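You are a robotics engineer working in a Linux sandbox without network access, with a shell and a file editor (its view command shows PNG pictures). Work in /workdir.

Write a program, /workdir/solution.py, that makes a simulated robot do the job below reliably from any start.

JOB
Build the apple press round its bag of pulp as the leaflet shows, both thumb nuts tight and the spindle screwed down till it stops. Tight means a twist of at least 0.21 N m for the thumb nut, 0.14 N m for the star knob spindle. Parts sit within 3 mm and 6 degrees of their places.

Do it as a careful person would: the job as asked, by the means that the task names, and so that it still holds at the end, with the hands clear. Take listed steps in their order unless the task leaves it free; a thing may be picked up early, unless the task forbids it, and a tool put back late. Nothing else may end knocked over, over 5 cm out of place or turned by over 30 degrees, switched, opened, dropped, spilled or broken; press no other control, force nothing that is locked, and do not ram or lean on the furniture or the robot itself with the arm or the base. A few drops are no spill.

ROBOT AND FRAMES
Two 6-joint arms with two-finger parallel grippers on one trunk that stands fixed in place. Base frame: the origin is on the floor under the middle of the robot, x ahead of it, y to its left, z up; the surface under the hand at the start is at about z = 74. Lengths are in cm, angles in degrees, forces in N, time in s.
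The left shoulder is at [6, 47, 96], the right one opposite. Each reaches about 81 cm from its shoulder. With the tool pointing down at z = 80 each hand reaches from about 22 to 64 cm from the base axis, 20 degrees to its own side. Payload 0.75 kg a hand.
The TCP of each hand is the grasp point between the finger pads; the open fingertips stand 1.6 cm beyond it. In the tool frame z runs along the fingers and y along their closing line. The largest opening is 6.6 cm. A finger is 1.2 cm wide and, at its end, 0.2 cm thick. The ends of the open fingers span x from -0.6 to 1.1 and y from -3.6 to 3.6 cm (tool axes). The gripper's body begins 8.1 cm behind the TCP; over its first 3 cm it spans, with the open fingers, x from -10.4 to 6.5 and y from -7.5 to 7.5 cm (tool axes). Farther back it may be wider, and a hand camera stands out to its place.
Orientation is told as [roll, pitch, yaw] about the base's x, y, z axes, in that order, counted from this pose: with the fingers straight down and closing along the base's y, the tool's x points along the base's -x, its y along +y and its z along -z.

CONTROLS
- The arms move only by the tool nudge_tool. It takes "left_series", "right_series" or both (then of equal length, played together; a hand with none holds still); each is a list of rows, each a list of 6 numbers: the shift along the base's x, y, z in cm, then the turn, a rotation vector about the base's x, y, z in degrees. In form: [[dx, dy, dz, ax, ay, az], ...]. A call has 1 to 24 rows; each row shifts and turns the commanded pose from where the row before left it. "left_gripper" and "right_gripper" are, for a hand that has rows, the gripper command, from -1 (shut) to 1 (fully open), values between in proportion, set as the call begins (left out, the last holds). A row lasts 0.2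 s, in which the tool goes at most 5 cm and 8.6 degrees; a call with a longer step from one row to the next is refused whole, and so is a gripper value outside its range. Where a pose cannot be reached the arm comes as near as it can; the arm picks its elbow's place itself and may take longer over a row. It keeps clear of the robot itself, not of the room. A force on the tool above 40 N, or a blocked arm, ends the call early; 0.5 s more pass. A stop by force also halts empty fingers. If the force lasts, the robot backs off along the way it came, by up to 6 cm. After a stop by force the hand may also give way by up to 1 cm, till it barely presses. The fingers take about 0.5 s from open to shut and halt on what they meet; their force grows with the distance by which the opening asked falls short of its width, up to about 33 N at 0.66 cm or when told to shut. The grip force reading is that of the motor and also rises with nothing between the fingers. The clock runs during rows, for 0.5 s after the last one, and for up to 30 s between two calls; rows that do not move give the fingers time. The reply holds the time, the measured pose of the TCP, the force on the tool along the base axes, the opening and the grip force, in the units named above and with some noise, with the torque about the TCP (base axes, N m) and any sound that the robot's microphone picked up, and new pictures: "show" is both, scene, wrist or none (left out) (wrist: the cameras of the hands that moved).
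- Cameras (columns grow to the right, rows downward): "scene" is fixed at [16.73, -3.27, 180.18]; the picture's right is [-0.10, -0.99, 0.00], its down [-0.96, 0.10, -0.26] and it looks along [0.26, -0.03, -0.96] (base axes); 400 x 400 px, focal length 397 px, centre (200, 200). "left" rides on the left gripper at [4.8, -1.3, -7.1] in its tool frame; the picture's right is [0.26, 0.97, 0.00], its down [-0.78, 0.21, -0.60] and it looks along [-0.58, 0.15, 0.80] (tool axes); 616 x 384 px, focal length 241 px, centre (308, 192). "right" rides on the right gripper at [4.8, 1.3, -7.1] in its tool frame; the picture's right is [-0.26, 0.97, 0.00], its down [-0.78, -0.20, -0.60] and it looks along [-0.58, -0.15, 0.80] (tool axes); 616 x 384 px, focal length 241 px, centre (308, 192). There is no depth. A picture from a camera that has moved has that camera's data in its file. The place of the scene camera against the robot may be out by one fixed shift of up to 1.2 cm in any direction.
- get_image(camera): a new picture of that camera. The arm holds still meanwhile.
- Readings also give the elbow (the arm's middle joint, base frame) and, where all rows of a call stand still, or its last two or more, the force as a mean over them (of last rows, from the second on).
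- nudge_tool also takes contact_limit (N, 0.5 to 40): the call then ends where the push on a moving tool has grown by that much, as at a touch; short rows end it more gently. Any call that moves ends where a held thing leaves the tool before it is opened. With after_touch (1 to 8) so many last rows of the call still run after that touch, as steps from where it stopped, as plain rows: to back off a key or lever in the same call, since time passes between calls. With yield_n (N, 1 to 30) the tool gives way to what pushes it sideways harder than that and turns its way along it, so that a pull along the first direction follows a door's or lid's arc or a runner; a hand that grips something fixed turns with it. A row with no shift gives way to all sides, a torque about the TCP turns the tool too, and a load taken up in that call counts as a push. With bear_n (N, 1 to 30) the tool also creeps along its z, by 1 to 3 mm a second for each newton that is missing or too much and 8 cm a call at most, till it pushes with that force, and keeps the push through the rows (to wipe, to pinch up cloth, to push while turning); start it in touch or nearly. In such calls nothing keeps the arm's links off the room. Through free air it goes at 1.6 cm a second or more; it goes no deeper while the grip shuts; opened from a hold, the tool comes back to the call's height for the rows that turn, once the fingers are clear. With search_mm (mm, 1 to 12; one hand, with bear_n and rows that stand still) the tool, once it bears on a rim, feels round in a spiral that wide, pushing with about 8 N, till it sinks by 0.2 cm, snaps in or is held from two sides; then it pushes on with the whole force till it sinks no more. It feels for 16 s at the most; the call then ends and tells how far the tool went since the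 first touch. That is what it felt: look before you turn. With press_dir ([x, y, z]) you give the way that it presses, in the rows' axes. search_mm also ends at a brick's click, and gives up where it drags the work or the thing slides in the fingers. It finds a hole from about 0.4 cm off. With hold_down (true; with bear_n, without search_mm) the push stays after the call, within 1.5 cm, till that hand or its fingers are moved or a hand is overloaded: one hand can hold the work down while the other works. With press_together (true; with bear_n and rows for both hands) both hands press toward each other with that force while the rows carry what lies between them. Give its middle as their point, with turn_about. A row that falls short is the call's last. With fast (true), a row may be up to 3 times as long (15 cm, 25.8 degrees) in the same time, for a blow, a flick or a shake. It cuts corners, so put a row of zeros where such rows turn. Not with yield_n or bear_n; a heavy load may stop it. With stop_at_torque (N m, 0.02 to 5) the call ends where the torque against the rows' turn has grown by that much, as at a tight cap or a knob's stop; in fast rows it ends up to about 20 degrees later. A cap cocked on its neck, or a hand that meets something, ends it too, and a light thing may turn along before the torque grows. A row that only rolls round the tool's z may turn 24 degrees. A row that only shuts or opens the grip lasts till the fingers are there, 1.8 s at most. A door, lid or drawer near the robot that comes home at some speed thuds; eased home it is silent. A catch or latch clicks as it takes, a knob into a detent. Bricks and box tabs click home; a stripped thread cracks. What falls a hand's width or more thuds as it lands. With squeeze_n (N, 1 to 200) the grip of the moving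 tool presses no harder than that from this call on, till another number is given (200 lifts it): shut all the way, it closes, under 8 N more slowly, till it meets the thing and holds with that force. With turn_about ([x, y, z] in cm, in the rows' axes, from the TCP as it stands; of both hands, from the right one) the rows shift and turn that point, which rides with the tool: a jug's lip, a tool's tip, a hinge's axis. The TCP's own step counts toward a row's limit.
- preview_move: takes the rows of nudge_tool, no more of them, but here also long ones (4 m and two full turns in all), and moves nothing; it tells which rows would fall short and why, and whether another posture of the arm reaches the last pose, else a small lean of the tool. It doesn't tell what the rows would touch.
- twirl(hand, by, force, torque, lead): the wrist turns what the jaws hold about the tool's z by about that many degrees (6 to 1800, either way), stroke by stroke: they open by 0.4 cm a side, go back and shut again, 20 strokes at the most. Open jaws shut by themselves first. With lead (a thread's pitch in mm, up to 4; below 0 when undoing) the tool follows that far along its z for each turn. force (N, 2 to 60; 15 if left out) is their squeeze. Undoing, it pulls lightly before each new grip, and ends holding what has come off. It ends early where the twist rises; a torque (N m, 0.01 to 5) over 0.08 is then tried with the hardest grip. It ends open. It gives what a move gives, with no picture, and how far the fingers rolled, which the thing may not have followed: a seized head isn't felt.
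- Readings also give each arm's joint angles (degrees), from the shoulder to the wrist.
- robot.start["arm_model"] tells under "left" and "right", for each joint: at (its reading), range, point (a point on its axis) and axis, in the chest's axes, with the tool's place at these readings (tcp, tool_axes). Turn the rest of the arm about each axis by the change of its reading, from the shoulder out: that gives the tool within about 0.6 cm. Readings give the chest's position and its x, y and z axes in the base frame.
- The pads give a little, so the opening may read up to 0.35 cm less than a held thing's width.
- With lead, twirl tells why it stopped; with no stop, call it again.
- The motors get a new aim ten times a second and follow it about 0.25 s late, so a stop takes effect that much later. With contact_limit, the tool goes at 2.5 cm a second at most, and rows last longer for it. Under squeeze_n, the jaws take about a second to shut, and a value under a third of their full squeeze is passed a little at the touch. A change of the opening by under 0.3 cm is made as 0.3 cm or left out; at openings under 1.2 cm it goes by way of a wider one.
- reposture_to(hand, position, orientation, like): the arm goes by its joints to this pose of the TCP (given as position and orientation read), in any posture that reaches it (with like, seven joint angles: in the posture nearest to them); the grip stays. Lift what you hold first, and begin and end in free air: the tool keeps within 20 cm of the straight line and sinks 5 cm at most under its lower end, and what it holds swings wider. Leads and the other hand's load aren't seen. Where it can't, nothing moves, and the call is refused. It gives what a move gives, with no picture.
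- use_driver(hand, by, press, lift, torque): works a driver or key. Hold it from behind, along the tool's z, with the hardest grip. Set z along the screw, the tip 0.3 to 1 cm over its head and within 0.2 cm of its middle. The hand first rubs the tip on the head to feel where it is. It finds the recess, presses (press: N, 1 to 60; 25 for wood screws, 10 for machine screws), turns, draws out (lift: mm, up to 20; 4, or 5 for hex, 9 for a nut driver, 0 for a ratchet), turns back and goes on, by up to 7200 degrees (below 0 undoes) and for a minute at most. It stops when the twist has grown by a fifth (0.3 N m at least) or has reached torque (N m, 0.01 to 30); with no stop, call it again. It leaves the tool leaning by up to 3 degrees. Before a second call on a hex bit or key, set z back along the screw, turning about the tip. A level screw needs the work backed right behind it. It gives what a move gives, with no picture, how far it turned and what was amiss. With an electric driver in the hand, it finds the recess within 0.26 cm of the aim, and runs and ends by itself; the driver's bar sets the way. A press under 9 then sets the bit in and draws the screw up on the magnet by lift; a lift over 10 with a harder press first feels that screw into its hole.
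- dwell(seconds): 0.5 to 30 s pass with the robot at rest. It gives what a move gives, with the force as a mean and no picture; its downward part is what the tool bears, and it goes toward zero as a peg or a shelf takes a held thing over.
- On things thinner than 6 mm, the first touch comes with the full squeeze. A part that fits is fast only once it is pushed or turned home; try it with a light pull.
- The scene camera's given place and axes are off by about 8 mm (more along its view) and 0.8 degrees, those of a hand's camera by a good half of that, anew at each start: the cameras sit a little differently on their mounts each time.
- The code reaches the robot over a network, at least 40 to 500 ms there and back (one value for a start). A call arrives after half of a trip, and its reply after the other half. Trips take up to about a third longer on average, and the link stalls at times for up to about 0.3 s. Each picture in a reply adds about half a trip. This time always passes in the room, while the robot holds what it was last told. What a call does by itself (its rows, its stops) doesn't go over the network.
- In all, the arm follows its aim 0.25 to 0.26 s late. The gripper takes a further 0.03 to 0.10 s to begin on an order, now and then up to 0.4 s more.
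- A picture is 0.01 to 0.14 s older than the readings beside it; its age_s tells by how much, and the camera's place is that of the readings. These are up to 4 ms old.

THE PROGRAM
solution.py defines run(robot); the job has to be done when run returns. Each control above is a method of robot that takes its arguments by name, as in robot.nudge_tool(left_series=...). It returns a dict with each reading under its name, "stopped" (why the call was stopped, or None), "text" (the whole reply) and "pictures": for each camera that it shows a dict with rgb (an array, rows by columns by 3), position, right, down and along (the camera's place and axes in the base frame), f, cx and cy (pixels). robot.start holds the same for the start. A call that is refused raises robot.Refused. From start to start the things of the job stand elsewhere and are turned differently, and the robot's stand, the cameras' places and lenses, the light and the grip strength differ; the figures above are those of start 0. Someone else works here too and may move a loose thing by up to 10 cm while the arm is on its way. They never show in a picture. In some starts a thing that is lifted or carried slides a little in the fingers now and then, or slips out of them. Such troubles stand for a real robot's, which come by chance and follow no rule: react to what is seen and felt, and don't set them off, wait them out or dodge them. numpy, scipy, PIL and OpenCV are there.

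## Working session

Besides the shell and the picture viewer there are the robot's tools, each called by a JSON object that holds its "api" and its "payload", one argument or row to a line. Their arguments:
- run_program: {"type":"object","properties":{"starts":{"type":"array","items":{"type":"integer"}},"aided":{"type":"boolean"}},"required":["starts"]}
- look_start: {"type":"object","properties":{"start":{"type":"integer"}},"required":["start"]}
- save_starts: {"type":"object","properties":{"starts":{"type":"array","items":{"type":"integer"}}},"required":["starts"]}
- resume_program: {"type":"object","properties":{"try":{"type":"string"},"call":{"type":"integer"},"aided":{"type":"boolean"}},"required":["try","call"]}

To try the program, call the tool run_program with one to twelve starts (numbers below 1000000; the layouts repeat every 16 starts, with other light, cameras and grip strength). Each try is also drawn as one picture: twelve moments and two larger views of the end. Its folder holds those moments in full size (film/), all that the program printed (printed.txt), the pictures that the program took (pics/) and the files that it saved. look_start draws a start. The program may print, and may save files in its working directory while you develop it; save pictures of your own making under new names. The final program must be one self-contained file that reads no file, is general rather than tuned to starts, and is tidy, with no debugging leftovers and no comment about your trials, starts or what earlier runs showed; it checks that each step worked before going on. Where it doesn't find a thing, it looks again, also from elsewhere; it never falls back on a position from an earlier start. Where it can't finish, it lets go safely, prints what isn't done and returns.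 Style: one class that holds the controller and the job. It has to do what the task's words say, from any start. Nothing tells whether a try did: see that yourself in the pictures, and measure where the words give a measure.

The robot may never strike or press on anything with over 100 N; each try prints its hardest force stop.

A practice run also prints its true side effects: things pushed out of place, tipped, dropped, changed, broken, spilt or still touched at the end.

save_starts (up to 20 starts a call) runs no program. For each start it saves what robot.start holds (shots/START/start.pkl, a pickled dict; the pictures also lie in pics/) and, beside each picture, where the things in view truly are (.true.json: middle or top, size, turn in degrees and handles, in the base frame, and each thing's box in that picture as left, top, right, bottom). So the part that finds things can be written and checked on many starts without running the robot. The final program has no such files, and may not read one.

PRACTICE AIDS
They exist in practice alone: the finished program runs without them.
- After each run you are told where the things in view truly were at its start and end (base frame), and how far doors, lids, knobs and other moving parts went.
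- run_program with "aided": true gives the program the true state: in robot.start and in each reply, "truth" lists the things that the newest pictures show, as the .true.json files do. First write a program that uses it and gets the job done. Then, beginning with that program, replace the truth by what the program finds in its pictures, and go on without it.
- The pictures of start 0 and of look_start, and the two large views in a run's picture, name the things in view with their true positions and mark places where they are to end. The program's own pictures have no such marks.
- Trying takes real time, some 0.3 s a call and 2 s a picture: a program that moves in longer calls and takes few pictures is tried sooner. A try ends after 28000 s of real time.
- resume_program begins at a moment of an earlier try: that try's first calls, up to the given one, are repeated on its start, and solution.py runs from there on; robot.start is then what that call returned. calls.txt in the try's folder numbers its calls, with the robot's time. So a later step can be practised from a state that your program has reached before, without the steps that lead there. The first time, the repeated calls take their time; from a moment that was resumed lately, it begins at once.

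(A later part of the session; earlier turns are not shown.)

```bash
cd /workdir && cat src/c_arm.py src/d_kit.py
```

```text
# ---------------------------------------------------------------- the arms

SIDE = {"left": -1, "right": 1}
OTHER = {"left": "right", "right": "left"}
OPEN = 6.6
TIP = np.array([0.25, 0.0, 1.55])  # between the fingertips, in the tool frame
NAIL = np.array([0.72, 0.0, 1.6])  # their corner on the camera's side
JOINT_LOW = np.array([-40, -70, 24, -160, 12, -166])
JOINT_HIGH = np.array([110, 66, 160, 160, 120, 166])
REST = np.array([12.0, -25, 112, 0, 80, 0])
FRICTION = np.array([0.23, 0.72, 0.45, 0.15, 0.12, 0.3])  # how far each joint trails its command
GIVE = np.array([0, 0.57, 0.45, 1.9, 1.7, 0])  # how soft each joint is under a load
LEVERS = np.array([1.2, 1.2, 0.8, 0.4, 0.45, 0.2])  # the most that a degree moves the hand
FINGER_CORNERS = np.array([
    [-0.239, -0.018, 1.509], [0.743, 0.0, 1.552], [0.089, 0.193, -0.249], [1.741, 0.618, -3.797],
    [0.942, 0.579, -4.281], [-2.4, 0.588, -4.574], [1.659, 2.112, -2.962], [0.677, 0.196, 1.649],
    [-1.19, 0.534, -3.901]])
FINGER = [slab(-4.2, (-2.3, 1.85, 0.58, 2.6), 1.6, (-0.23, 0.75, 0.0, 0.2), step=0),
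          slab(-8.0, (-2.5, 3.3, 0.5, 2.6), -5.0, step=0),
          slab(-5.0, (-2.55, 3.0, 0.6, 2.6), -3.9, (-2.2, 1.8, 0.6, 2.5), step=0)]
PALM = [slab(-11.0, (-3.7, 3.3, -7.5, 7.5), -7.6, step=0),
        slab(-14.3, (-11.2, -3.7, -2.2, 2.2), -9.3, step=0),
        slab(-15.0, (-3.7, 2.5, -2.4, 2.4), -11.0, step=0)]
TRUNK = [slab(60, (-30, 18.8, -62, 62), 84.5, step=0)] + [
    box(13, 13, 84, 101, 6, 47 * side, step=0) for side in (-1, 1)]
LINK_RADIUS = 4.2


def shoulder(hand):
    return shift(6, -47 * SIDE[hand], 96)


def chain(hand, joints):
    """Poses of the elbow and the tool, from the shoulder, at these six joint readings."""
    q, side = np.moveaxis(np.asarray(joints, float), -1, 0), SIDE[hand]
    elbow = spin(Z, side * q[0]) @ spin(Y, q[1]) @ shift(6, 0, 30) @ spin(Y, q[2] - 90)
    wrist = elbow @ shift(30) @ spin(X, side * q[3]) @ spin(Y, q[4]) @ spin(X, side * q[5])
    return elbow, wrist @ shift(20) @ spin(Y, 90)


def unchain(hand, tool):
    """The joint readings for tool poses given from the shoulder; NaN where out of reach."""
    wrist = tool[..., :3, 3] - 20 * tool[..., :3, 2]
    upper, bend = np.hypot(30, 6), np.arctan2(6, 30)
    with np.errstate(invalid="ignore"):
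        knee = np.arccos(((wrist ** 2).sum(-1) - upper ** 2 - 900) / (60 * upper))
    rise = np.arctan2(np.hypot(wrist[..., 0], wrist[..., 1]), wrist[..., 2])
    q0, q1, q2 = np.degrees([np.arctan2(wrist[..., 1], wrist[..., 0]), rise - bend - np.arctan2(
        30 * np.sin(knee), upper + 30 * np.cos(knee)), knee + bend])
    w = spin(Y, 90 - q1 - q2) @ spin(Z, -q0) @ tool @ spin(Y, -90)
    q3, q4, q5 = np.degrees([np.arctan2(w[..., 1, 0], -w[..., 2, 0]),
                             np.arccos(w[..., 0, 0].clip(-1, 1)),
                             np.arctan2(w[..., 0, 1], w[..., 0, 2])])
    side = SIDE[hand]
    return np.stack([side * q0, q1, q2, side * q3, q4, side * q5], -1)


def slack(joints):
    """How many degrees the joints stay inside their working range (-99: out of reach)."""
    room = np.minimum(joints - JOINT_LOW, JOINT_HIGH - joints).min(-1)
    return np.nan_to_num(room, nan=-99.0)


def sag(joints):
    """Command minus reading, in the middle of each joint's friction band."""
    lean = np.radians(np.asarray(joints)[..., 1:2] + 10)
    return (-0.75 - 1.05 * np.sin(lean)) * np.eye(6)[1] + (0, 0, -0.35, 0, 0, 0)


def sweep(start, end, step):
    """Joint readings from start to end, so that no point of the hand moves more than `step`."""
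    count = int(norm((end - start) * LEVERS) / step) + 1
    return start + (end - start) * np.arange(1, count + 1)[:, None] / count


def camera_mount(hand):
    """The nominal pose of a hand's camera in the tool frame."""
    side = SIDE[hand]
    return shift(4.8, 1.265 * side, -7.08) @ spin(Z, 14.8 * side) @ spin(Y, -36.64) @ spin(Z, 90)


def mirrored(shape, width):
    """Both fingers at this opening, from the shape of one."""
    one = placed(shape, shift(y=width / 2))
    return one + placed(one, np.diag([1.0, -1, 1, 1]))


def finger_edges(width):
    """The edges of the fingers that the hand's own camera sees."""
    pairs = (0, 1), (0, 5), (7, 6), (1, 3), (2, 4), (2, 8)
    return mirrored([wires([FINGER_CORNERS[list(pair)] for pair in pairs], 0.25)], width)


def camera_body(hand):
    return [box(2.3, 2.2, -9.6, -7.0, 5.45, 1.3 * SIDE[hand], step=0)]


def link(start, end):
    """A stretch of the arm between two points."""
    pose, way = shift(*start), unit(end - start)
    across = unit(np.cross(way, (0.3, 0.5, 0.8)))
    pose[:3, :3] = np.c_[across, np.cross(way, across), way]
    return placed([drum(LINK_RADIUS, -1.5, norm(end - start) + 1.5, step=0)], pose)


# ---------------------------------------------------------------- the kit

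TABLE_HEIGHT = 74.0
TABLE = (-22.0, 60.0, -80.0, 75.0)
BOARD, BOARD_TOP = (-18.0, 14.0, -39.0, 39.0), 0.85
WOOD = np.array([0.09, 0.32, 0.31])  # the table's tint against the board's
POST_Y, POST_SHOULDER, ROD_TOP = 9.8, 11.68, 18.5
SOCKETS = [spin(Z, 90 + 36 * k) @ shift(5.3) for k in range(10)]
SOCKET_RIM, SOCKET_FLOOR = 4.7, 3.5
SOCKET_ORDER = (7, 8, 6, 9, 5, 0, 4, 1, 3, 2)  # from the far side to the near one
HOLDERS = [shift(x, y) for x in (8.5, 0, -8.5) for y in (34, 28.2, 22.4, 16.6) if x >= 0 or y > 25]
HOLDER_RIM = 2.27
CUP = shift(1.9, -34.5)  # the spindle's holder on the board
CLEARINGS = [(-14, 5), (-14, -5), (-13, 14), (-11, -15), (-4, 19), (-10, -23), (2, -19),
             (-13.5, 26), (-10, -32)]  # spots on the board to change a hold at, where free
LEAFLET = [(0, -21, 0.3), (0, 21, 0.3), (14.2, 21, 26.4), (14.2, -21, 26.4)]
ANY_TURN = spin(Z, np.arange(0, 360, 10.0))
HALF_TURNS = ANY_TURN[::18]
STANDING, UPSIDE_DOWN = (0, [0], 0), (180, [0], 0)


def holds(width, yaws, tilts, heights, depth, price=0.0, frame=EYE):
    """Ways to hold a part: the fingertips reach `depth` beyond a point this high in `frame`."""
    yaw, tilt, height = grid(yaws, tilts, heights).T
    poses = frame @ shift(z=height) @ pointing(yaw, tilt) @ shift(-TIP[X], 0, depth - TIP[Z])
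    return [Rec(pose=pose, width=width, price=price + min(abs(lean) / 45, 2) ** 2)
            for pose, lean in zip(poses, tilt)]


def new_kind(name, shape, turns, ways, lies, spot, tint, usual, sides=(), weight=0.1):
    """A sort of part.

    `turns` leave it looking the same. `lies` are the tilts, headings and heights that it may rest
    at. `spot` is the height and the radii of the patch that shows its `tint`: its colour against
    the board's, and the spread of that. `usual` is the share of its edges that pictures show.
    `sides` are the headings at which it may be laid on its side. `weight` is about how far it
    pulls the hand down.
    """
    points, (level, inner, outer) = skin(shape, 0.45), spot

    def resting(tilt, headings, height):
        pose = spin(Y, tilt) @ shift(z=-level)
        return spin(Z, list(headings)) @ shift(z=height - moved(pose, points)[:, Z].min()) @ pose

    body = points[abs(points[:, Z] - level) < outer + 0.6]
    body = body[norm(body[:, :2], axis=1) >= inner]
    return Rec(name=name, shape=shape, skin=points, turns=turns, holds=ways, weight=weight,
               rests=np.vstack([resting(*lie) for lie in lies]), sides=resting(90, sides, 0),
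               middle=shift(z=points[:, Z].max() / 2), core=shift(z=level), radii=(inner, outer),
               body=body[::len(body) // 200 + 1] * (0.9, 0.9, 1), tint=np.array(tint), usual=usual)


def either_way_up(turns, length):
    return np.vstack([turns, shift(z=length) @ spin(X, 180) @ turns])


STAVE = new_kind(
    "stave", [box(0.98, 2.37, 0, 8.5, step=0.3)], either_way_up(HALF_TURNS, 8.5),
    ways=holds(0.98, [90], span(60, 6), [7.5], 0.7)
    + holds(2.37, [0], span(78, 6), [7.5], 0.6, 0.3)
    + holds(2.37, [0], span(60, 6), [7.95], 0.4, 0.8)
    + holds(2.56, [-22.5, 22.5], span(54, 6), [7.5], 0.5, 1.5)
    + holds(2.56, [-22.5, 22.5], span(54, 6), [7.95], 0.4, 2.0)
    + holds(2.37, [0], (-110, -90, -70, -50, 50, 70, 90, 110), [4.25, 6.0], 0.3, 2.0)
    + holds(0.98, [90], (-110, -90, -75, 75, 90, 110), [6.5], 0.6, 2.0),
    lies=[(0, range(0, 180, 15), 0), (90, range(0, 180, 6), 0)], sides=(0, 90),
    spot=(4.25, 0, 2.5), tint=[(0.4, 0.3, 0.28), (0.35, 0.06, 0.08)], usual=0.8)
HOOP = new_kind(
    "hoop", [drum(6.43, 1.4, 1.8, bore=4.66, ends=[1]), rim(6.48, 0),
             drum(6.48, 0, 1.7, bore=6.1, step=0)], ANY_TURN,
    ways=holds(1.82, [0], span(36, 6), [1.2], 0.6, frame=shift(y=5.57))
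    + holds(1.82, [0], span(36, 6), [1.2], 0.6, frame=shift(y=-5.57)),
    lies=[STANDING], weight=0.4,
    spot=(0.9, 4.8, 6.4), tint=[(0.3, 0.03, 0.0), (0.6, 0.05, 0.05)], usual=0.7)
BAG = new_kind(
    "bag", lathe([(3.7, 0), (4.2, 0.7), (4.2, 4.9), (3.3, 5.6), (1.0, 6.0)])
    + [drum(0.95, 6.0, 8.05, top=1.285, ends=[1])], ANY_TURN,
    ways=holds(2.35, [0], span(96, 6), [7.2], 0.6),
    lies=[STANDING, (11, range(0, 360, 90), 0), (90, range(0, 360, 20), 0)],
    sides=(0, 90, 180, 270), weight=0.8,
    spot=(3.0, 0, 3.8), tint=[(0.25, 0.15, 0.3), (0.35, 0.05, 0.08)], usual=0.66)
PLATE = new_kind(
    "plate", [drum(4.28, 0, 1.48), drum(1.99, 1.48, 3.87, ends=[1])], ANY_TURN,
    ways=holds(4.0, [0], span(42, 6), [3.1], 0.7),
    lies=[STANDING], weight=0.35,
    spot=(1.0, 2.5, 4.0), tint=[(0.4, 0.26, 0.28), (0.3, 0.05, 0.07)], usual=0.73)
SLEEVE = new_kind(
    "sleeve", [drum(0.87, 0, 3.59, bore=0.42, step=0.25)], either_way_up(ANY_TURN, 3.59),
    ways=holds(1.76, [0], span(108, 6), [2.3], 0.45)
    + holds(3.59, [0], span(24, 12), [0], 0.45, 2.0, frame=shift(z=1.8) @ spin(X, 90)),
    lies=[STANDING, (90, range(0, 180, 12), 0)], sides=(0, 90),
    spot=(1.8, 0, 0.7), tint=[(-0.85, 0.05, 0.0), (0.35, 0.08, 0.08)], usual=0.8)
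BEAM = new_kind(
    "beam", [box(3.18, 22.58, 0, 1.58), rim(0.43, 1.58, -POST_Y, 0.25), rim(0.62, 1.58, 0, 0.25),
             rim(0.43, 1.58, POST_Y, 0.25)], HALF_TURNS,
    ways=holds(3.2, [90], span(42, 6), [0.9], 0.55),
    lies=[(0, range(0, 180, 3), 0), (0, span(30, 3), 1.25)], weight=1.5,
    spot=(0.8, 0, 11), tint=[(-0.05, 0.76, 0.05), (0.4, 0.2, 0.1)], usual=0.82)
NUT = new_kind(
    "nut", [drum(1.455, 0.62, 1.7, bore=0.37, step=0.25),
            drum(0.79, 0, 0.62, ends=[0], step=0.25)], ANY_TURN,
    ways=holds(2.9, [0], span(180, 6), [1.15], 0.5),
    lies=[STANDING, UPSIDE_DOWN] + [(tilt, range(0, 360, 20), 0) for tilt in (25, 50, 70, 90)],
    sides=(0, 90, 180, 270),
    spot=(1.1, 0, 1.1), tint=[(-0.25, 0.27, 0.9), (0.6, 0.15, 0.3)], usual=0.78)
SPINDLE = new_kind(
    "spindle", [drum(0.45, 0, 5.02, ends=[0], step=0.25), drum(1.06, 5.02, 5.92, ends=[0]),
                drum(2.2, 5.92, 7.38)], ANY_TURN,
    ways=holds(4.9, [0], span(108, 6), [6.65], 0.6)
    + holds(0.9, [0], (-150, -135, -120, -105, -90, 90, 105, 120, 135, 150), [3.6], 0.5),
    lies=[STANDING, UPSIDE_DOWN] + [(tilt, range(0, 360, 8), 0) for tilt in (90, 75)],
    sides=(0, 90, 180, 270), weight=0.3,
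    spot=(6.5, 0, 1.4), tint=[(-0.55, 0.05, 0.0), (0.4, 0.09, 0.09)], usual=0.62)
ORDER = [STAVE] * 10 + [HOOP, BAG, PLATE, SLEEVE, SLEEVE, BEAM, NUT, NUT, SPINDLE]
STAVE_TOP = shift(z=8.5)

# The height of the part's foot when it is down, the angle between its flats, and the squeeze (N)
# and the twist (N m) that it is tightened with.
NUT_THREAD = Rec(seat=16.87, pitch=0.125, flats=45, squeeze=200, twist=0.3)
SPINDLE_THREAD = Rec(seat=13.2, pitch=0.4, flats=60, squeeze=15, twist=0.22)


def on_board(points):
    return ((points[..., :2] > BOARD[::2]) & (points[..., :2] < BOARD[1::2])).all(-1)


def new_part(kind, pose=None):
    """A part; `sure` tells that the cameras have put its pose beyond doubt."""
    return Rec(kind=kind, pose=pose, sure=False, looks=0)


def place(pose, entry=0.0, drops=(0.0,), within=0.45, loose=False, thread=None):
    """Where a part rests, how high above that it meets its seat, and from where it may be let go.

    A `loose` seat doesn't centre the part.
    """
    return Rec(pose=pose, entry=entry, rise=entry + 1.0, drops=np.array(drops), within=within,
               loose=loose, thread=thread)


def socket_place(k):
    return place(SOCKETS[k] @ shift(z=SOCKET_FLOOR), SOCKET_RIM - SOCKET_FLOOR, (0, 0.4, 0.7), 0.22)


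def holder_place(holder):
    return place(holder @ shift(z=BOARD_TOP), HOLDER_RIM - BOARD_TOP)


def sits(part, where):
    """Whether a part is in this place."""
    turn = six_of(inv(where.pose @ part.kind.turns) @ part.pose)[:, 3:] * (1, 1, 0.4)
    miss = ((part.pose - where.pose) @ part.kind.middle)[:3, 3]
    if where.thread:
        miss[Z] -= np.clip(miss[Z], where.thread.seat - where.pose[Z, 3], 0)
    return norm(miss) < where.within and norm(turn, axis=1).min() < 5.5


def fixtures():
    """The table, the parts board with its holders, the base of the press and two zones to shun."""
    x0, x1, y0, y1 = BOARD
    corners = [(x0, y0, BOARD_TOP), (x1, y0, BOARD_TOP), (x1, y1, BOARD_TOP), (x0, y1, BOARD_TOP)]
    shape = [slab(-4, TABLE, 0, step=0), slab(-1, BOARD, BOARD_TOP, step=0),
             wires(zip(corners, corners[1:] + corners[:1]), 1.5),
             box(14.4, 23.5, 0, 2.0, step=0), box(4, 2.2, 3.0, 4.4, x=-8, step=0),
             drum(7.47, 1.5, 3.3, step=0), drum(7.47, 3.3, 4.37, bore=7.15, step=0),
             rim(7.47, 4.37, step=0.7)]
    for side in (-1, 1):
        shape.append(wires([((-5.2, 11.77 * side, 2.0), (5.2, 11.77 * side, 2.0)),
                            ((7.2 * side, -9.7, 2.0), (7.2 * side, 9.7, 2.0))], 0.8))
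        post = [drum(1.3, 2.0, 4.0, top=0.9, step=0), drum(0.885, 4.0, POST_SHOULDER, ends=[1]),
                drum(0.378, POST_SHOULDER, ROD_TOP - 0.1, ends=[])]
        shape += placed(post, shift(y=POST_Y * side))
    for socket in SOCKETS:
        shape += placed([box(1.6, 3.0, 3.0, SOCKET_RIM, step=0)], socket)
    for holder in HOLDERS:
        shape += placed([box(1.72, 3.17, BOARD_TOP, HOLDER_RIM, step=0.8)], holder)
    shape += placed([drum(1.6, BOARD_TOP, 3.8, bore=0.7, ends=[1])], CUP)
    shape += [box(0.56, 0.56, BOARD_TOP, 2.1, -8.8, y, step=0) for y in (16.7, 22.5)]
    shape += [box(5.6, 1.4, BOARD_TOP, 2.1, 10.5, y, step=0) for y in (-19.5, -32.5)]
    far_corners = [box(26, 28, 0, 10, 32, 57, step=0), box(24, 28, 0, 7, 34, -59, step=0)]
    return shape + far_corners
```

```bash
cd /workdir && cat src/e_ctl.py
```

```text
# ---------------------------------------------------------------- controller and job

FINGER_SKIN = skin(FINGER[:1], 0.45), skin(FINGER[1:], 1.0)
HAND_CORNERS = np.vstack([solid.corners for solid in FINGER[:1] + PALM + camera_body("left")])
BACK_OFF = 3.5  # how far behind a hold the approach begins
SPARE, WIDE_SPARE, LET_GO = 1.1, 1.4, 0.6  # opening beyond the part: to take, screw, release
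LIGHT_SQUEEZE, FULL_SQUEEZE = 10, 200
ARM_GAP, CARRY_HEIGHT, HALT_PRICE = 2.5, 25, 2.0
DETOURS = (0, 4), (0, 8), (3, 7), (0, 13), (5, 12), (10, 4), (10, 16), (18, 12), (16, 24), (30, 0)
MISS_WEIGHTS = np.array([1, 1, 0.3, 0.07, 0.07, 0.07])
RELUCTANCE = np.array([0.08, 0.12, 0.09, 0.03, 0.03, 0.02])  # of each joint, in fine moves
SIGHT = unit(np.array([-0.27, 0.0, 1.0]))  # a hand camera's line of sight between the fingers
SURVEY = [(0, -4, 0, 20), (0, 0, 45, 35), (-2, 0, -45, 5), (-12, 0, 10, -5), (6, 8, -10, 40),
          (-12, 18, 0, -10), (8, 20, -30, 10), (14, 30, 0, 25), (2, 32, 40, -10),
          (-14, 38, 0, -10), (4, 45, -20, 5), (0, 12, 70, 45)]  # x, y, heading and tilt
CALIBRATION_DOUBT = np.array([1.5, 1.5, 1.5, 4, 4, 4] + [3] * 3 + [2] * 3 + [0.15] * 3 + [0.3] * 3)
WIDE_DOUBT, FINE_DOUBT = [1.5] * 3 + [3] * 3, [0.08] * 3 + [0.12] * 3
FIX_NOISE = np.diag(np.square([0.02] * 3 + [0.04] * 3))
NO_SHIFT = np.zeros((1, 3))
CELL, CELL_GRID, PROBE = 0.4, (116, 290), 1.0  # a map of the table, at PROBE over it
CELLS = grid(-21.6 + CELL * np.arange(CELL_GRID[0]), -58 + CELL * np.arange(CELL_GRID[1]), [PROBE])
CELLS[:, Z] += BOARD_TOP * on_board(CELLS)


class PressBuilder:
    """Steers both arms, keeps track of the parts and builds the press."""

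    def __init__(self, robot):
        self.robot = robot
        self.troubles = (RuntimeError, robot.Refused)
        self.base = EYE
        self.fixed = fixtures()
        self.parts = [new_part(STAVE, holder_place(holder).pose) for holder in HOLDERS]
        self.arms = {hand: Rec(
            aim=None, trim=np.zeros(6), calibration=np.zeros(18), fixes=[],
            mount=camera_mount(hand), held=None, grip=None, gauge=0.0,
            palm=skin(PALM + camera_body(hand), 1.1)) for hand in SIDE}
        self.note_reply(robot.start)
        for arm in self.arms.values():
            arm.aim = arm.joints + sag(arm.joints)

    # -- readings and the arms' model

    def note_reply(self, reply):
        for hand, arm in self.arms.items():
            pose = shift(*reply[f"{hand}_position"])
            turn = Rotation.from_euler("xyz", reply[f"{hand}_orientation"], degrees=True)
            pose[:3, :3] = turn.as_matrix()
            arm.joints = unchain(hand, inv(shoulder(hand)) @ pose @ spin(Y, 180))
            arm.width = reply[f"{hand}_grip_width"]
            arm.force = np.array(reply[f"{hand}_contact_force"])  #dbg
            arm.torque = np.array(reply[f"{hand}_ft_torque"])  #dbg
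        return reply

    def call(self, control, **arguments):
        return self.note_reply(getattr(self.robot, control)(**arguments))

    def nudge(self, hand, rows, **options):
        return self.call("nudge_tool", **{f"{hand}_series": rows}, **options)

    def ends(self, hand, calibration=None):
        """The calibrated shoulder pose, joint offsets and tool offset."""
        c = self.arms[hand].calibration if calibration is None else calibration
        return self.base @ shoulder(hand) @ motion(c[6:12]), c[:6], motion(c[12:])

    def tool(self, hand, joints=None, calibration=None):
        """Where the tool truly is at these joint readings (by default, the newest)."""
        root, offsets, flange = self.ends(hand, calibration)
        joints = self.arms[hand].joints if joints is None else joints
        return root @ chain(hand, joints + offsets)[1] @ flange

    def joints_for(self, hand, tool):
        """The joint readings at which the tool truly has this pose."""
        root, offsets, flange = self.ends(hand)
        return unchain(hand, inv(root) @ tool @ inv(flange)) - offsets

    def spine(self, hand, joints):
        """The elbow, the wrist and the back of the gripper."""
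        root, offsets, _ = self.ends(hand)
        elbow, tool = [root @ pose for pose in chain(hand, joints + offsets)]
        return np.concatenate([elbow[..., None, :3, 3],
                               moved(tool, np.array([[0, 0, -20.0], [0, 0, -17.0]]))], -2)

    def body(self, hand, joints=None, width=None):
        """The arm and its gripper as a shape."""
        arm = self.arms[hand]
        joints = arm.joints if joints is None else joints
        elbow, wrist, back = self.spine(hand, joints)
        gripper = mirrored(FINGER, arm.width if width is None else width) + PALM + camera_body(hand)
        return placed(gripper, self.tool(hand, joints)) + link(elbow, wrist) + link(wrist, back)

    # -- what stands where

    def hand_with(self, part):
        return next((hand for hand, arm in self.arms.items() if arm.held is part), None)

    def pose_of(self, part):
        hand = self.hand_with(part)
        return self.tool(hand) @ self.arms[hand].grip if hand else part.pose

    def things(self, leave_out=None):
        """Table and board, then the other fixtures, then every part whose place is known."""
        shape = list(self.fixed)
        for part in self.parts:
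            if part.pose is not None and part is not leave_out:
                shape += placed(part.kind.shape, self.pose_of(part))
        return shape

    def clearance(self, hand, joints, obstacles, width=None, load=None, cap=2.0):
        """The least gap from the arm, and the points `load` that it carries, to the obstacles."""
        arm, joints = self.arms[hand], np.reshape(joints, (-1, 6))
        sets = [(arm.palm, 0.6)] + ([] if load is None else [(load, 0.0)])
        for points, pad in zip(FINGER_SKIN, (0.0, 0.4)):
            one = points + (0, (arm.width if width is None else width) / 2, 0)
            sets.append((np.vstack([one, one * (1, -1, 1)]), pad))
        local = np.vstack([points for points, _ in sets])
        pads = np.concatenate([np.full(len(points), pad) for points, pad in sets])
        gaps = distance(obstacles, moved(self.tool(hand, joints), local).reshape(-1, 3), cap + 0.6)
        elbow, wrist, back = np.moveaxis(self.spine(hand, joints), 1, 0)
        axis = np.stack([back] + [wrist + (elbow - wrist) * k / 12 for k in range(13)], 1)
        links = distance(obstacles, axis.reshape(-1, 3), cap + LINK_RADIUS) - LINK_RADIUS
        return np.minimum((gaps.reshape(len(joints), -1) - pads).min(1),
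                          links.reshape(len(joints), -1).min(1))

    def load_of(self, hand):
        """Points all over the held part, in the tool frame."""
        arm = self.arms[hand]
        return None if arm.held is None else moved(arm.grip, arm.held.kind.skin)

    # -- moving

    def send(self, hand, aims, twist=None):
        """Runs the arm through these joint commands. Tells whether the twist limit ended that."""
        arm, rows = self.arms[hand], []
        poses = chain(hand, np.vstack([arm.aim, aims]))[1]
        before = arm.joints  #dbg
        for row in step_between(poses[:-1], poses[1:]):
            count = int(max(norm(row[:3]) / 4.5, norm(row[3:]) / 8)) + 1
            rows += [(row / count).tolist()] * count
        options = {"stop_at_torque": twist} if twist else {}
        for first in range(0, len(rows), 24):
            reply = self.nudge(hand, rows[first:first + 24], **options)
            if reply["stopped"] or any("out of reach" in key for key in reply):
                arm.aim, cause = arm.joints + sag(arm.joints) + arm.trim, str(reply["stopped"])
                if twist and ("torque" in cause or "left the tool" in cause):
                    return "torque" in cause
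                raise RuntimeError(f"the {hand} arm stopped short: {cause}")
        rec("send", hand, arm.aim, np.array(aims), before, arm.joints, arm.trim, reply["clock"], arm.held is not None, arm.force)  #dbg
        arm.aim = np.array(aims[-1])
        return False

    def command_for(self, hand, joints):
        """The joint command at which the arm, with what it holds, comes to these readings."""
        held = self.arms[hand].held
        heights = chain(hand, joints[..., None, :] + np.eye(7, 6, -1))[1][..., Z, 3]
        levers = heights[..., 1:] - heights[..., :1]
        return joints + sag(joints) + (0 if held is None else held.kind.weight) * GIVE * levers

    def follow(self, hand, path, twist=None):
        """Runs the arm on from path[0] through these readings, making up for sag and friction."""
        arm, way = self.arms[hand], np.diff(path, axis=0)
        if slack(path[-1]) < -6 or np.isnan(path).any():
            raise RuntimeError(f"the {hand} arm doesn't reach")
        idle = abs(way).max(0) < 0.12 * abs(way).max()
        push = np.clip(np.where(idle, (path[-1] - arm.joints) / 0.1, way / 0.02), -1, 1)
        return self.send(hand, self.command_for(hand, path[1:]) + arm.trim + FRICTION * push, twist)

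    def sync(self, hand):
        """Sets the commanded pose to a known one. The hand has to be in free air."""
        arm = self.arms[hand]
        aim = self.command_for(hand, np.clip(arm.joints, JOINT_LOW, JOINT_HIGH))
        pose = shoulder(hand) @ chain(hand, aim)[1] @ spin(Y, 180)
        angles = Rotation.from_matrix(pose[:3, :3]).as_euler("xyz", degrees=True)
        try:
            self.call("reposture_to", hand=hand, position=pose[:3, 3].tolist(),
                      orientation=angles.tolist(), like=np.insert(aim, 2, 0).tolist())
        except self.robot.Refused:
            return
        arm.aim, arm.trim = aim, np.zeros(6)

    def route(self, hand, goal, margin=1.2):
        """Way points to these joint readings that keep clear of everything, or None."""
        arm = self.arms[hand]
        things, other, load = self.things(arm.held), self.body(OTHER[hand]), self.load_of(hand)

        def gaps(joints):
            to_things = self.clearance(hand, joints, things, load=load, cap=margin)
            to_other = self.clearance(hand, joints, other, load=load, cap=margin + ARM_GAP)
            return np.array([to_things, to_other - ARM_GAP])

        ends = np.array([arm.joints, goal])
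        tools, at_ends = self.tool(hand, ends), gaps(ends).clip(None, margin) - 0.15

        def clear(start, end):
            path = sweep(start, end, 1.5)
            away = cdist(self.tool(hand, path)[:, :3, 3], tools[:, :3, 3])
            need = np.minimum((at_ends[:, None] + 0.15 * away).min(2), margin - 0.1)
            return all((gaps(path[k::3]) >= need[:, k::3]).all() for k in range(min(3, len(path))))

        if at_ends[1, 1] < 0:
            return None
        way = list(ends) if clear(*ends) else self.detour(hand, ends, clear)
        if way is None:
            return None
        return (way if arm.held is None else self.lowered(hand, way, clear))[1:]

    def detour(self, hand, ends, clear):
        """A free way between two postures, or None. It grows from both ends, upward and back."""
        ways, chance = [[[end]] for end in ends], np.random.default_rng(0)
        for turn in range(2 * len(DETOURS) + 200):
            own, far = ways[turn % 2], ways[1 - turn % 2]
            usual = turn < 2 * len(DETOURS)
            way = own[0 if usual else chance.integers(len(own))]
            tool = self.tool(hand, way[-1])
            back = unit((self.ends(hand)[0] - tool)[:3, 3] * (1, 1, 0))
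            draw, rise = DETOURS[turn // 2] if usual else chance.uniform(0, 2.5 * len(way), 2)
            step = back * draw + (0, 0, rise) + (not usual) * chance.normal(0, (4, 4, 0))
            joints = self.joints_for(hand, shift(*step) @ tool) if draw < 30 else REST
            if slack(joints) > -3 and clear(way[-1], joints):
                own.append(way + [joints])
                for end in far if usual else far[-3:]:
                    if clear(joints, end[-1]):
                        return (own[-1] + end[::-1])[::-1 if turn % 2 else 1]
        return None

    def lowered(self, hand, way, clear):
        """The way with its high points drawn in, so that a part is carried low over the table."""
        for share in 0.5, 0.5, 0.25, 0.25:
            for k in range(1, len(way) - 1):
                before, after = way[k - 1], way[k + 1]
                for toward in (before + after) / 2, before, after:
                    trial = way[k] + share * (toward - way[k])
                    was, now = self.tool(hand, np.array([way[k], trial]))[:, Z, 3]
                    lower = was > max(now, CARRY_HEIGHT)
                    if lower and clear(before, trial) and clear(trial, after):
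                        way[k] = trial
        return way

    def make_way(self, hand, goal):
        """Way points to these joint readings, or None. The other arm gives way if it has to."""
        other = OTHER[hand]
        for margin in 1.8, 1.2, 0.6, 0.25:
            stops = self.route(hand, goal, margin)
            if stops is None and norm(self.arms[other].joints - REST) > 5:
                self.run_through(other, self.route(other, REST, margin) or [])
                stops = self.route(hand, goal, margin)
            if stops is not None:
                log("margin", margin) if margin < 1 else None  #dbg
                return stops
        return None

    def travel(self, hand, goal):
        """Takes the arm through free air to these joint readings."""
        stops = self.make_way(hand, goal) if slack(goal) > -6 else None
        if stops is None:
            raise RuntimeError(f"there is no free way for the {hand} arm")
        self.run_through(hand, stops)
        self.sync(hand)

    def go_to(self, hand, tool):
        """Takes the arm through free air to this tool pose."""
        self.travel(hand, self.joints_for(hand, tool))

    def run_through(self, hand, stops):
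        """Runs the arm from way point to way point, easing in and out."""
        arm = self.arms[hand]
        for stop in stops:
            count = len(sweep(arm.joints, stop, 4.0 if arm.held is None else 2.5)) + 2
            eased = (1 - np.cos(np.linspace(0, np.pi, count + 1)))[:, None] / 2
            self.follow(hand, arm.joints + (stop - arm.joints) * eased)

    def set_opening(self, hand, width, **options):
        command = np.interp(width, (0, 1.01, 2.11, 3.31, 4.99, OPEN), (-1, -0.7, -0.35, 0, 0.5, 1))
        self.nudge(hand, [[0.0] * 6], **{f"{hand}_gripper": float(command)}, **options)

    # -- looking

    def picture(self, camera):
        return view_of(self.robot.get_image(camera=camera)["pictures"][camera])

    def snap(self, hand):
        """A picture from a hand's camera, posed by the arm's readings."""
        view, other = self.picture(hand), self.arms[OTHER[hand]]
        view.hand, view.width, view.other = hand, self.arms[hand].width, (other.joints, other.width)
        view.joints = unchain(hand, inv(shoulder(hand)) @ view.pose @ inv(camera_mount(hand)))
        self.arms[hand].joints = view.joints
        return self.posed(view)

    def posed(self, view, change=EYE):
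        """Sets a view's camera, and the robot's parts before it, by the arm's calibration."""
        tool = inv(change) @ self.tool(view.hand, view.joints)
        view.pose = tool @ self.arms[view.hand].mount
        fingers = placed(mirrored(FINGER, view.width), tool)
        view.robot = fingers + self.body(OTHER[view.hand], *view.other)
        return view

    def fix(self, view, doubt, start=EYE, reaches=(2, 1.5, 1, 1)):
        """Places a camera by the edges of the fixtures."""
        others = placed(self.things()[len(self.fixed):], start)
        fit = align(placed(self.fixed, start), view.pose, [view], others, doubt, reaches)
        fit.change = fit.change @ start
        return fit

    def learn(self, view, fit, doubt):
        """Keeps a camera fix for the arm's calibration."""
        firm = fit.firmness + 1e-3 * np.eye(6)
        rest = solve(firm, fit.six / np.square(doubt)).clip(-0.5, 0.5)
        camera = inv(fit.change) @ view.pose @ inv(motion(rest))
        weight = np.linalg.cholesky(inv(inv(firm) + FIX_NOISE)).T
        self.arms[view.hand].fixes.append((view.joints, camera, weight))

    def calibrate(self, hand, rounds):
        """Fits joint offsets and the poses of shoulder and tool to the camera fixes."""
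        arm = self.arms[hand]
        joints, cameras, weights = [np.array(column) for column in zip(*arm.fixes)]

        def misses(calibration):
            six = six_of(inv(cameras) @ self.tool(hand, joints, calibration) @ arm.mount)
            return (weights @ six[..., None])[..., 0]

        for _ in range(rounds):
            miss = misses(arm.calibration)
            trust = 1 / np.sqrt(1 + (miss ** 2).mean(1, keepdims=True) / 4)
            rates = np.array([((misses(arm.calibration + 0.01 * way) - miss) * trust).ravel() / 0.01
                              for way in np.eye(18)])
            prior = 1 / CALIBRATION_DOUBT ** 2
            pull = rates @ (miss * trust).ravel() + prior * arm.calibration
            arm.calibration = arm.calibration - solve(rates @ rates.T + np.diag(prior), pull)

    def settle(self, view):
        """Places a view's camera as exactly as the fixtures in it allow."""
        fit = self.fix(view, FINE_DOUBT)
        return self.posed(view, fit.change) if fit.share > 0.4 and fit.count > 60 else view

    def look(self, *hands):
        """New pictures from these hands, each of which also refines the arm's calibration."""
        views = [self.snap(hand) for hand in hands]
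        for view in views:
            fit = self.fix(view, FINE_DOUBT)
            log("  fix", view.hand, round(fit.share, 2), fit.count, fit.six)  #dbg
            if fit.share > 0.4 and fit.count > 60:
                self.learn(view, fit, FINE_DOUBT)
                self.posed(view, fit.change)
                self.calibrate(view.hand, 1)
        return views

    def sight_poses(self, hand, target, headings, tilts, ranges):
        """Tool poses from which the camera has the target in the free part of its picture."""
        heading, tilt, away = grid(headings, tilts, ranges).T
        to_target = np.asarray(target) - self.ends(hand)[0][:3, 3]
        poses = pointing(heading + np.degrees(np.arctan2(to_target[Y], to_target[X])), tilt)
        reach = self.arms[hand].mount[:3, 3] + away[:, None] * SIGHT
        poses[:, :3, 3] = target - (poses[:, :3, :3] @ reach[..., None])[..., 0]
        return poses

    # -- getting one's bearings

    def wake(self):
        """Opens the hands and draws them up and back to their resting places."""
        for hand in SIDE:
            self.set_opening(hand, OPEN)
            high = self.joints_for(hand, shift(z=8) @ self.tool(hand))
            if self.tool(hand)[Z, 3] < TABLE_HEIGHT + 30 and slack(high) > 0:
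                self.run_through(hand, [high])
            self.run_through(hand, [REST])
            self.sync(hand)

    def find_press(self):
        """Sets the press frame roughly, from the scene camera."""
        turns = shift(48, 0, TABLE_HEIGHT) @ spin(Z, span(20, 2))
        shifts = grid(span(16, 0.4), span(24, 0.4), [0])
        for _ in range(3):
            view = self.picture("scene")
            view.robot = self.body("left") + self.body("right")
            poses = search(self.fixed, turns, shifts, [view], [], 2, 4, 300)
            fits = [align(placed(self.fixed, pose), pose, [view], [], [2] * 6) for pose in poses]
            fit, pose = max(zip(fits, poses), key=lambda pair: pair[0].share)
            if fit.share > 0.55:
                x, y, _, _, _, yaw = six_of(fit.change @ pose)
                self.base = inv(shift(x, y, TABLE_HEIGHT) @ spin(Z, yaw))
                self.fixed += placed(TRUNK, self.base)
                return
        raise LookupError("the press is not to be seen")

    def fit_mount(self, hand, views):
        """Finds how the camera sits on the gripper, from the fingers in its pictures."""
        mount, doubt = camera_mount(hand), [0.5] * 3 + [0.1] * 3
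        own = [Rec(**{**vars(view), "pose": mount, "robot": [], "maps": {}}) for view in views]
        edges = finger_edges(views[0].width)
        starts = search(edges, [EYE], grid(*[span(1.3, 0.1)] * 3), own[:4], [], 2, 2, 60)
        fits = [align(placed(edges, start), mount, own, [], doubt, (5, 4, 3, 2, 1, 1))
                for start in starts]
        fit, start = max(zip(fits, starts), key=lambda pair: pair[0].share)
        self.arms[hand].mount = inv(fit.change @ start) @ mount

    def wide_fix(self, view):
        """Places a camera whose pose is only roughly known."""
        fit = self.fix(view, WIDE_DOUBT, reaches=(4, 3, 2, 1.5, 1, 1))
        if fit.share < 0.7:
            frame = view.pose
            starts = search(self.fixed, frame @ spin(Z, span(10, 2)) @ inv(frame),
                            grid(span(6, 0.2), span(6, 0.2), span(1.5, 1.5)) @ frame[:3, :3].T,
                            [view], [], 2, 4)
            fits = [self.fix(view, WIDE_DOUBT, start, (6, 4, 3, 2, 1.5, 1, 1)) for start in starts]
            fit = max(fits + [fit], key=lambda one: one.share)
        return fit

    def survey_views(self, hand, spots):
        """Pictures of these spots, each given with a heading and a tilt for the hand."""
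        views, (headings, tilts, ranges) = [], (span(30, 15), span(30, 5), (26, 30, 34))
        strain = norm((grid(headings, tilts, ranges) - (0, 0, 26)) * (0.4, 1, 2), axis=1)
        for x, y, heading, tilt in spots:
            poses = self.sight_poses(hand, (x, y, 0), heading + headings, tilt + tilts, ranges)
            joints = self.joints_for(hand, poses)
            front = moved(poses, PALM[1].corners)[..., X].max(1)
            good = (slack(joints) > 5) & (poses[:, Z, 3] > 22) & (front < 15)
            for k in np.argsort(strain + 1e3 * ~good)[:8]:
                if good[k] and self.route(hand, joints[k], 2.0):
                    self.travel(hand, joints[k])
                    views.append(self.snap(hand))
                    break
        self.travel(hand, REST)
        return views

    def first_calibration(self, hand, views):
        """Calibrates an arm from scratch, the best fixes first. Tells whether that worked."""
        arm = self.arms[hand]
        self.fit_mount(hand, views)
        for spread in 0.03, 0.1, 0.3:
            fits = [self.wide_fix(self.posed(view)) for view in views]
            shares = np.array([fit.share * (fit.count > 150) for fit in fits])
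            arm.fixes = []
            for k in np.flatnonzero(shares >= max(shares.max() - spread, min(0.55, shares.max()))):
                self.learn(views[k], fits[k], WIDE_DOUBT)
            self.calibrate(hand, 4)
            log("calibration", hand, shares, len(arm.fixes))  #dbg
        return (shares > 0.58).sum() >= 6

    def survey(self):
        """Calibrates both arms on the fixtures. Returns the pictures, which cover the table."""
        views = []
        for hand, side in SIDE.items():
            for turn in 0, 12, -12:
                own = self.survey_views(hand, [(x, -side * y, side * heading + turn, tilt)
                                               for x, y, heading, tilt in SURVEY])
                if self.first_calibration(hand, own):
                    break
                self.arms[hand].calibration = np.zeros(18)
            else:
                raise LookupError(f"the {hand} camera doesn't make out the press")
            views += own
        return [self.settle(self.posed(view)) for view in views]
```

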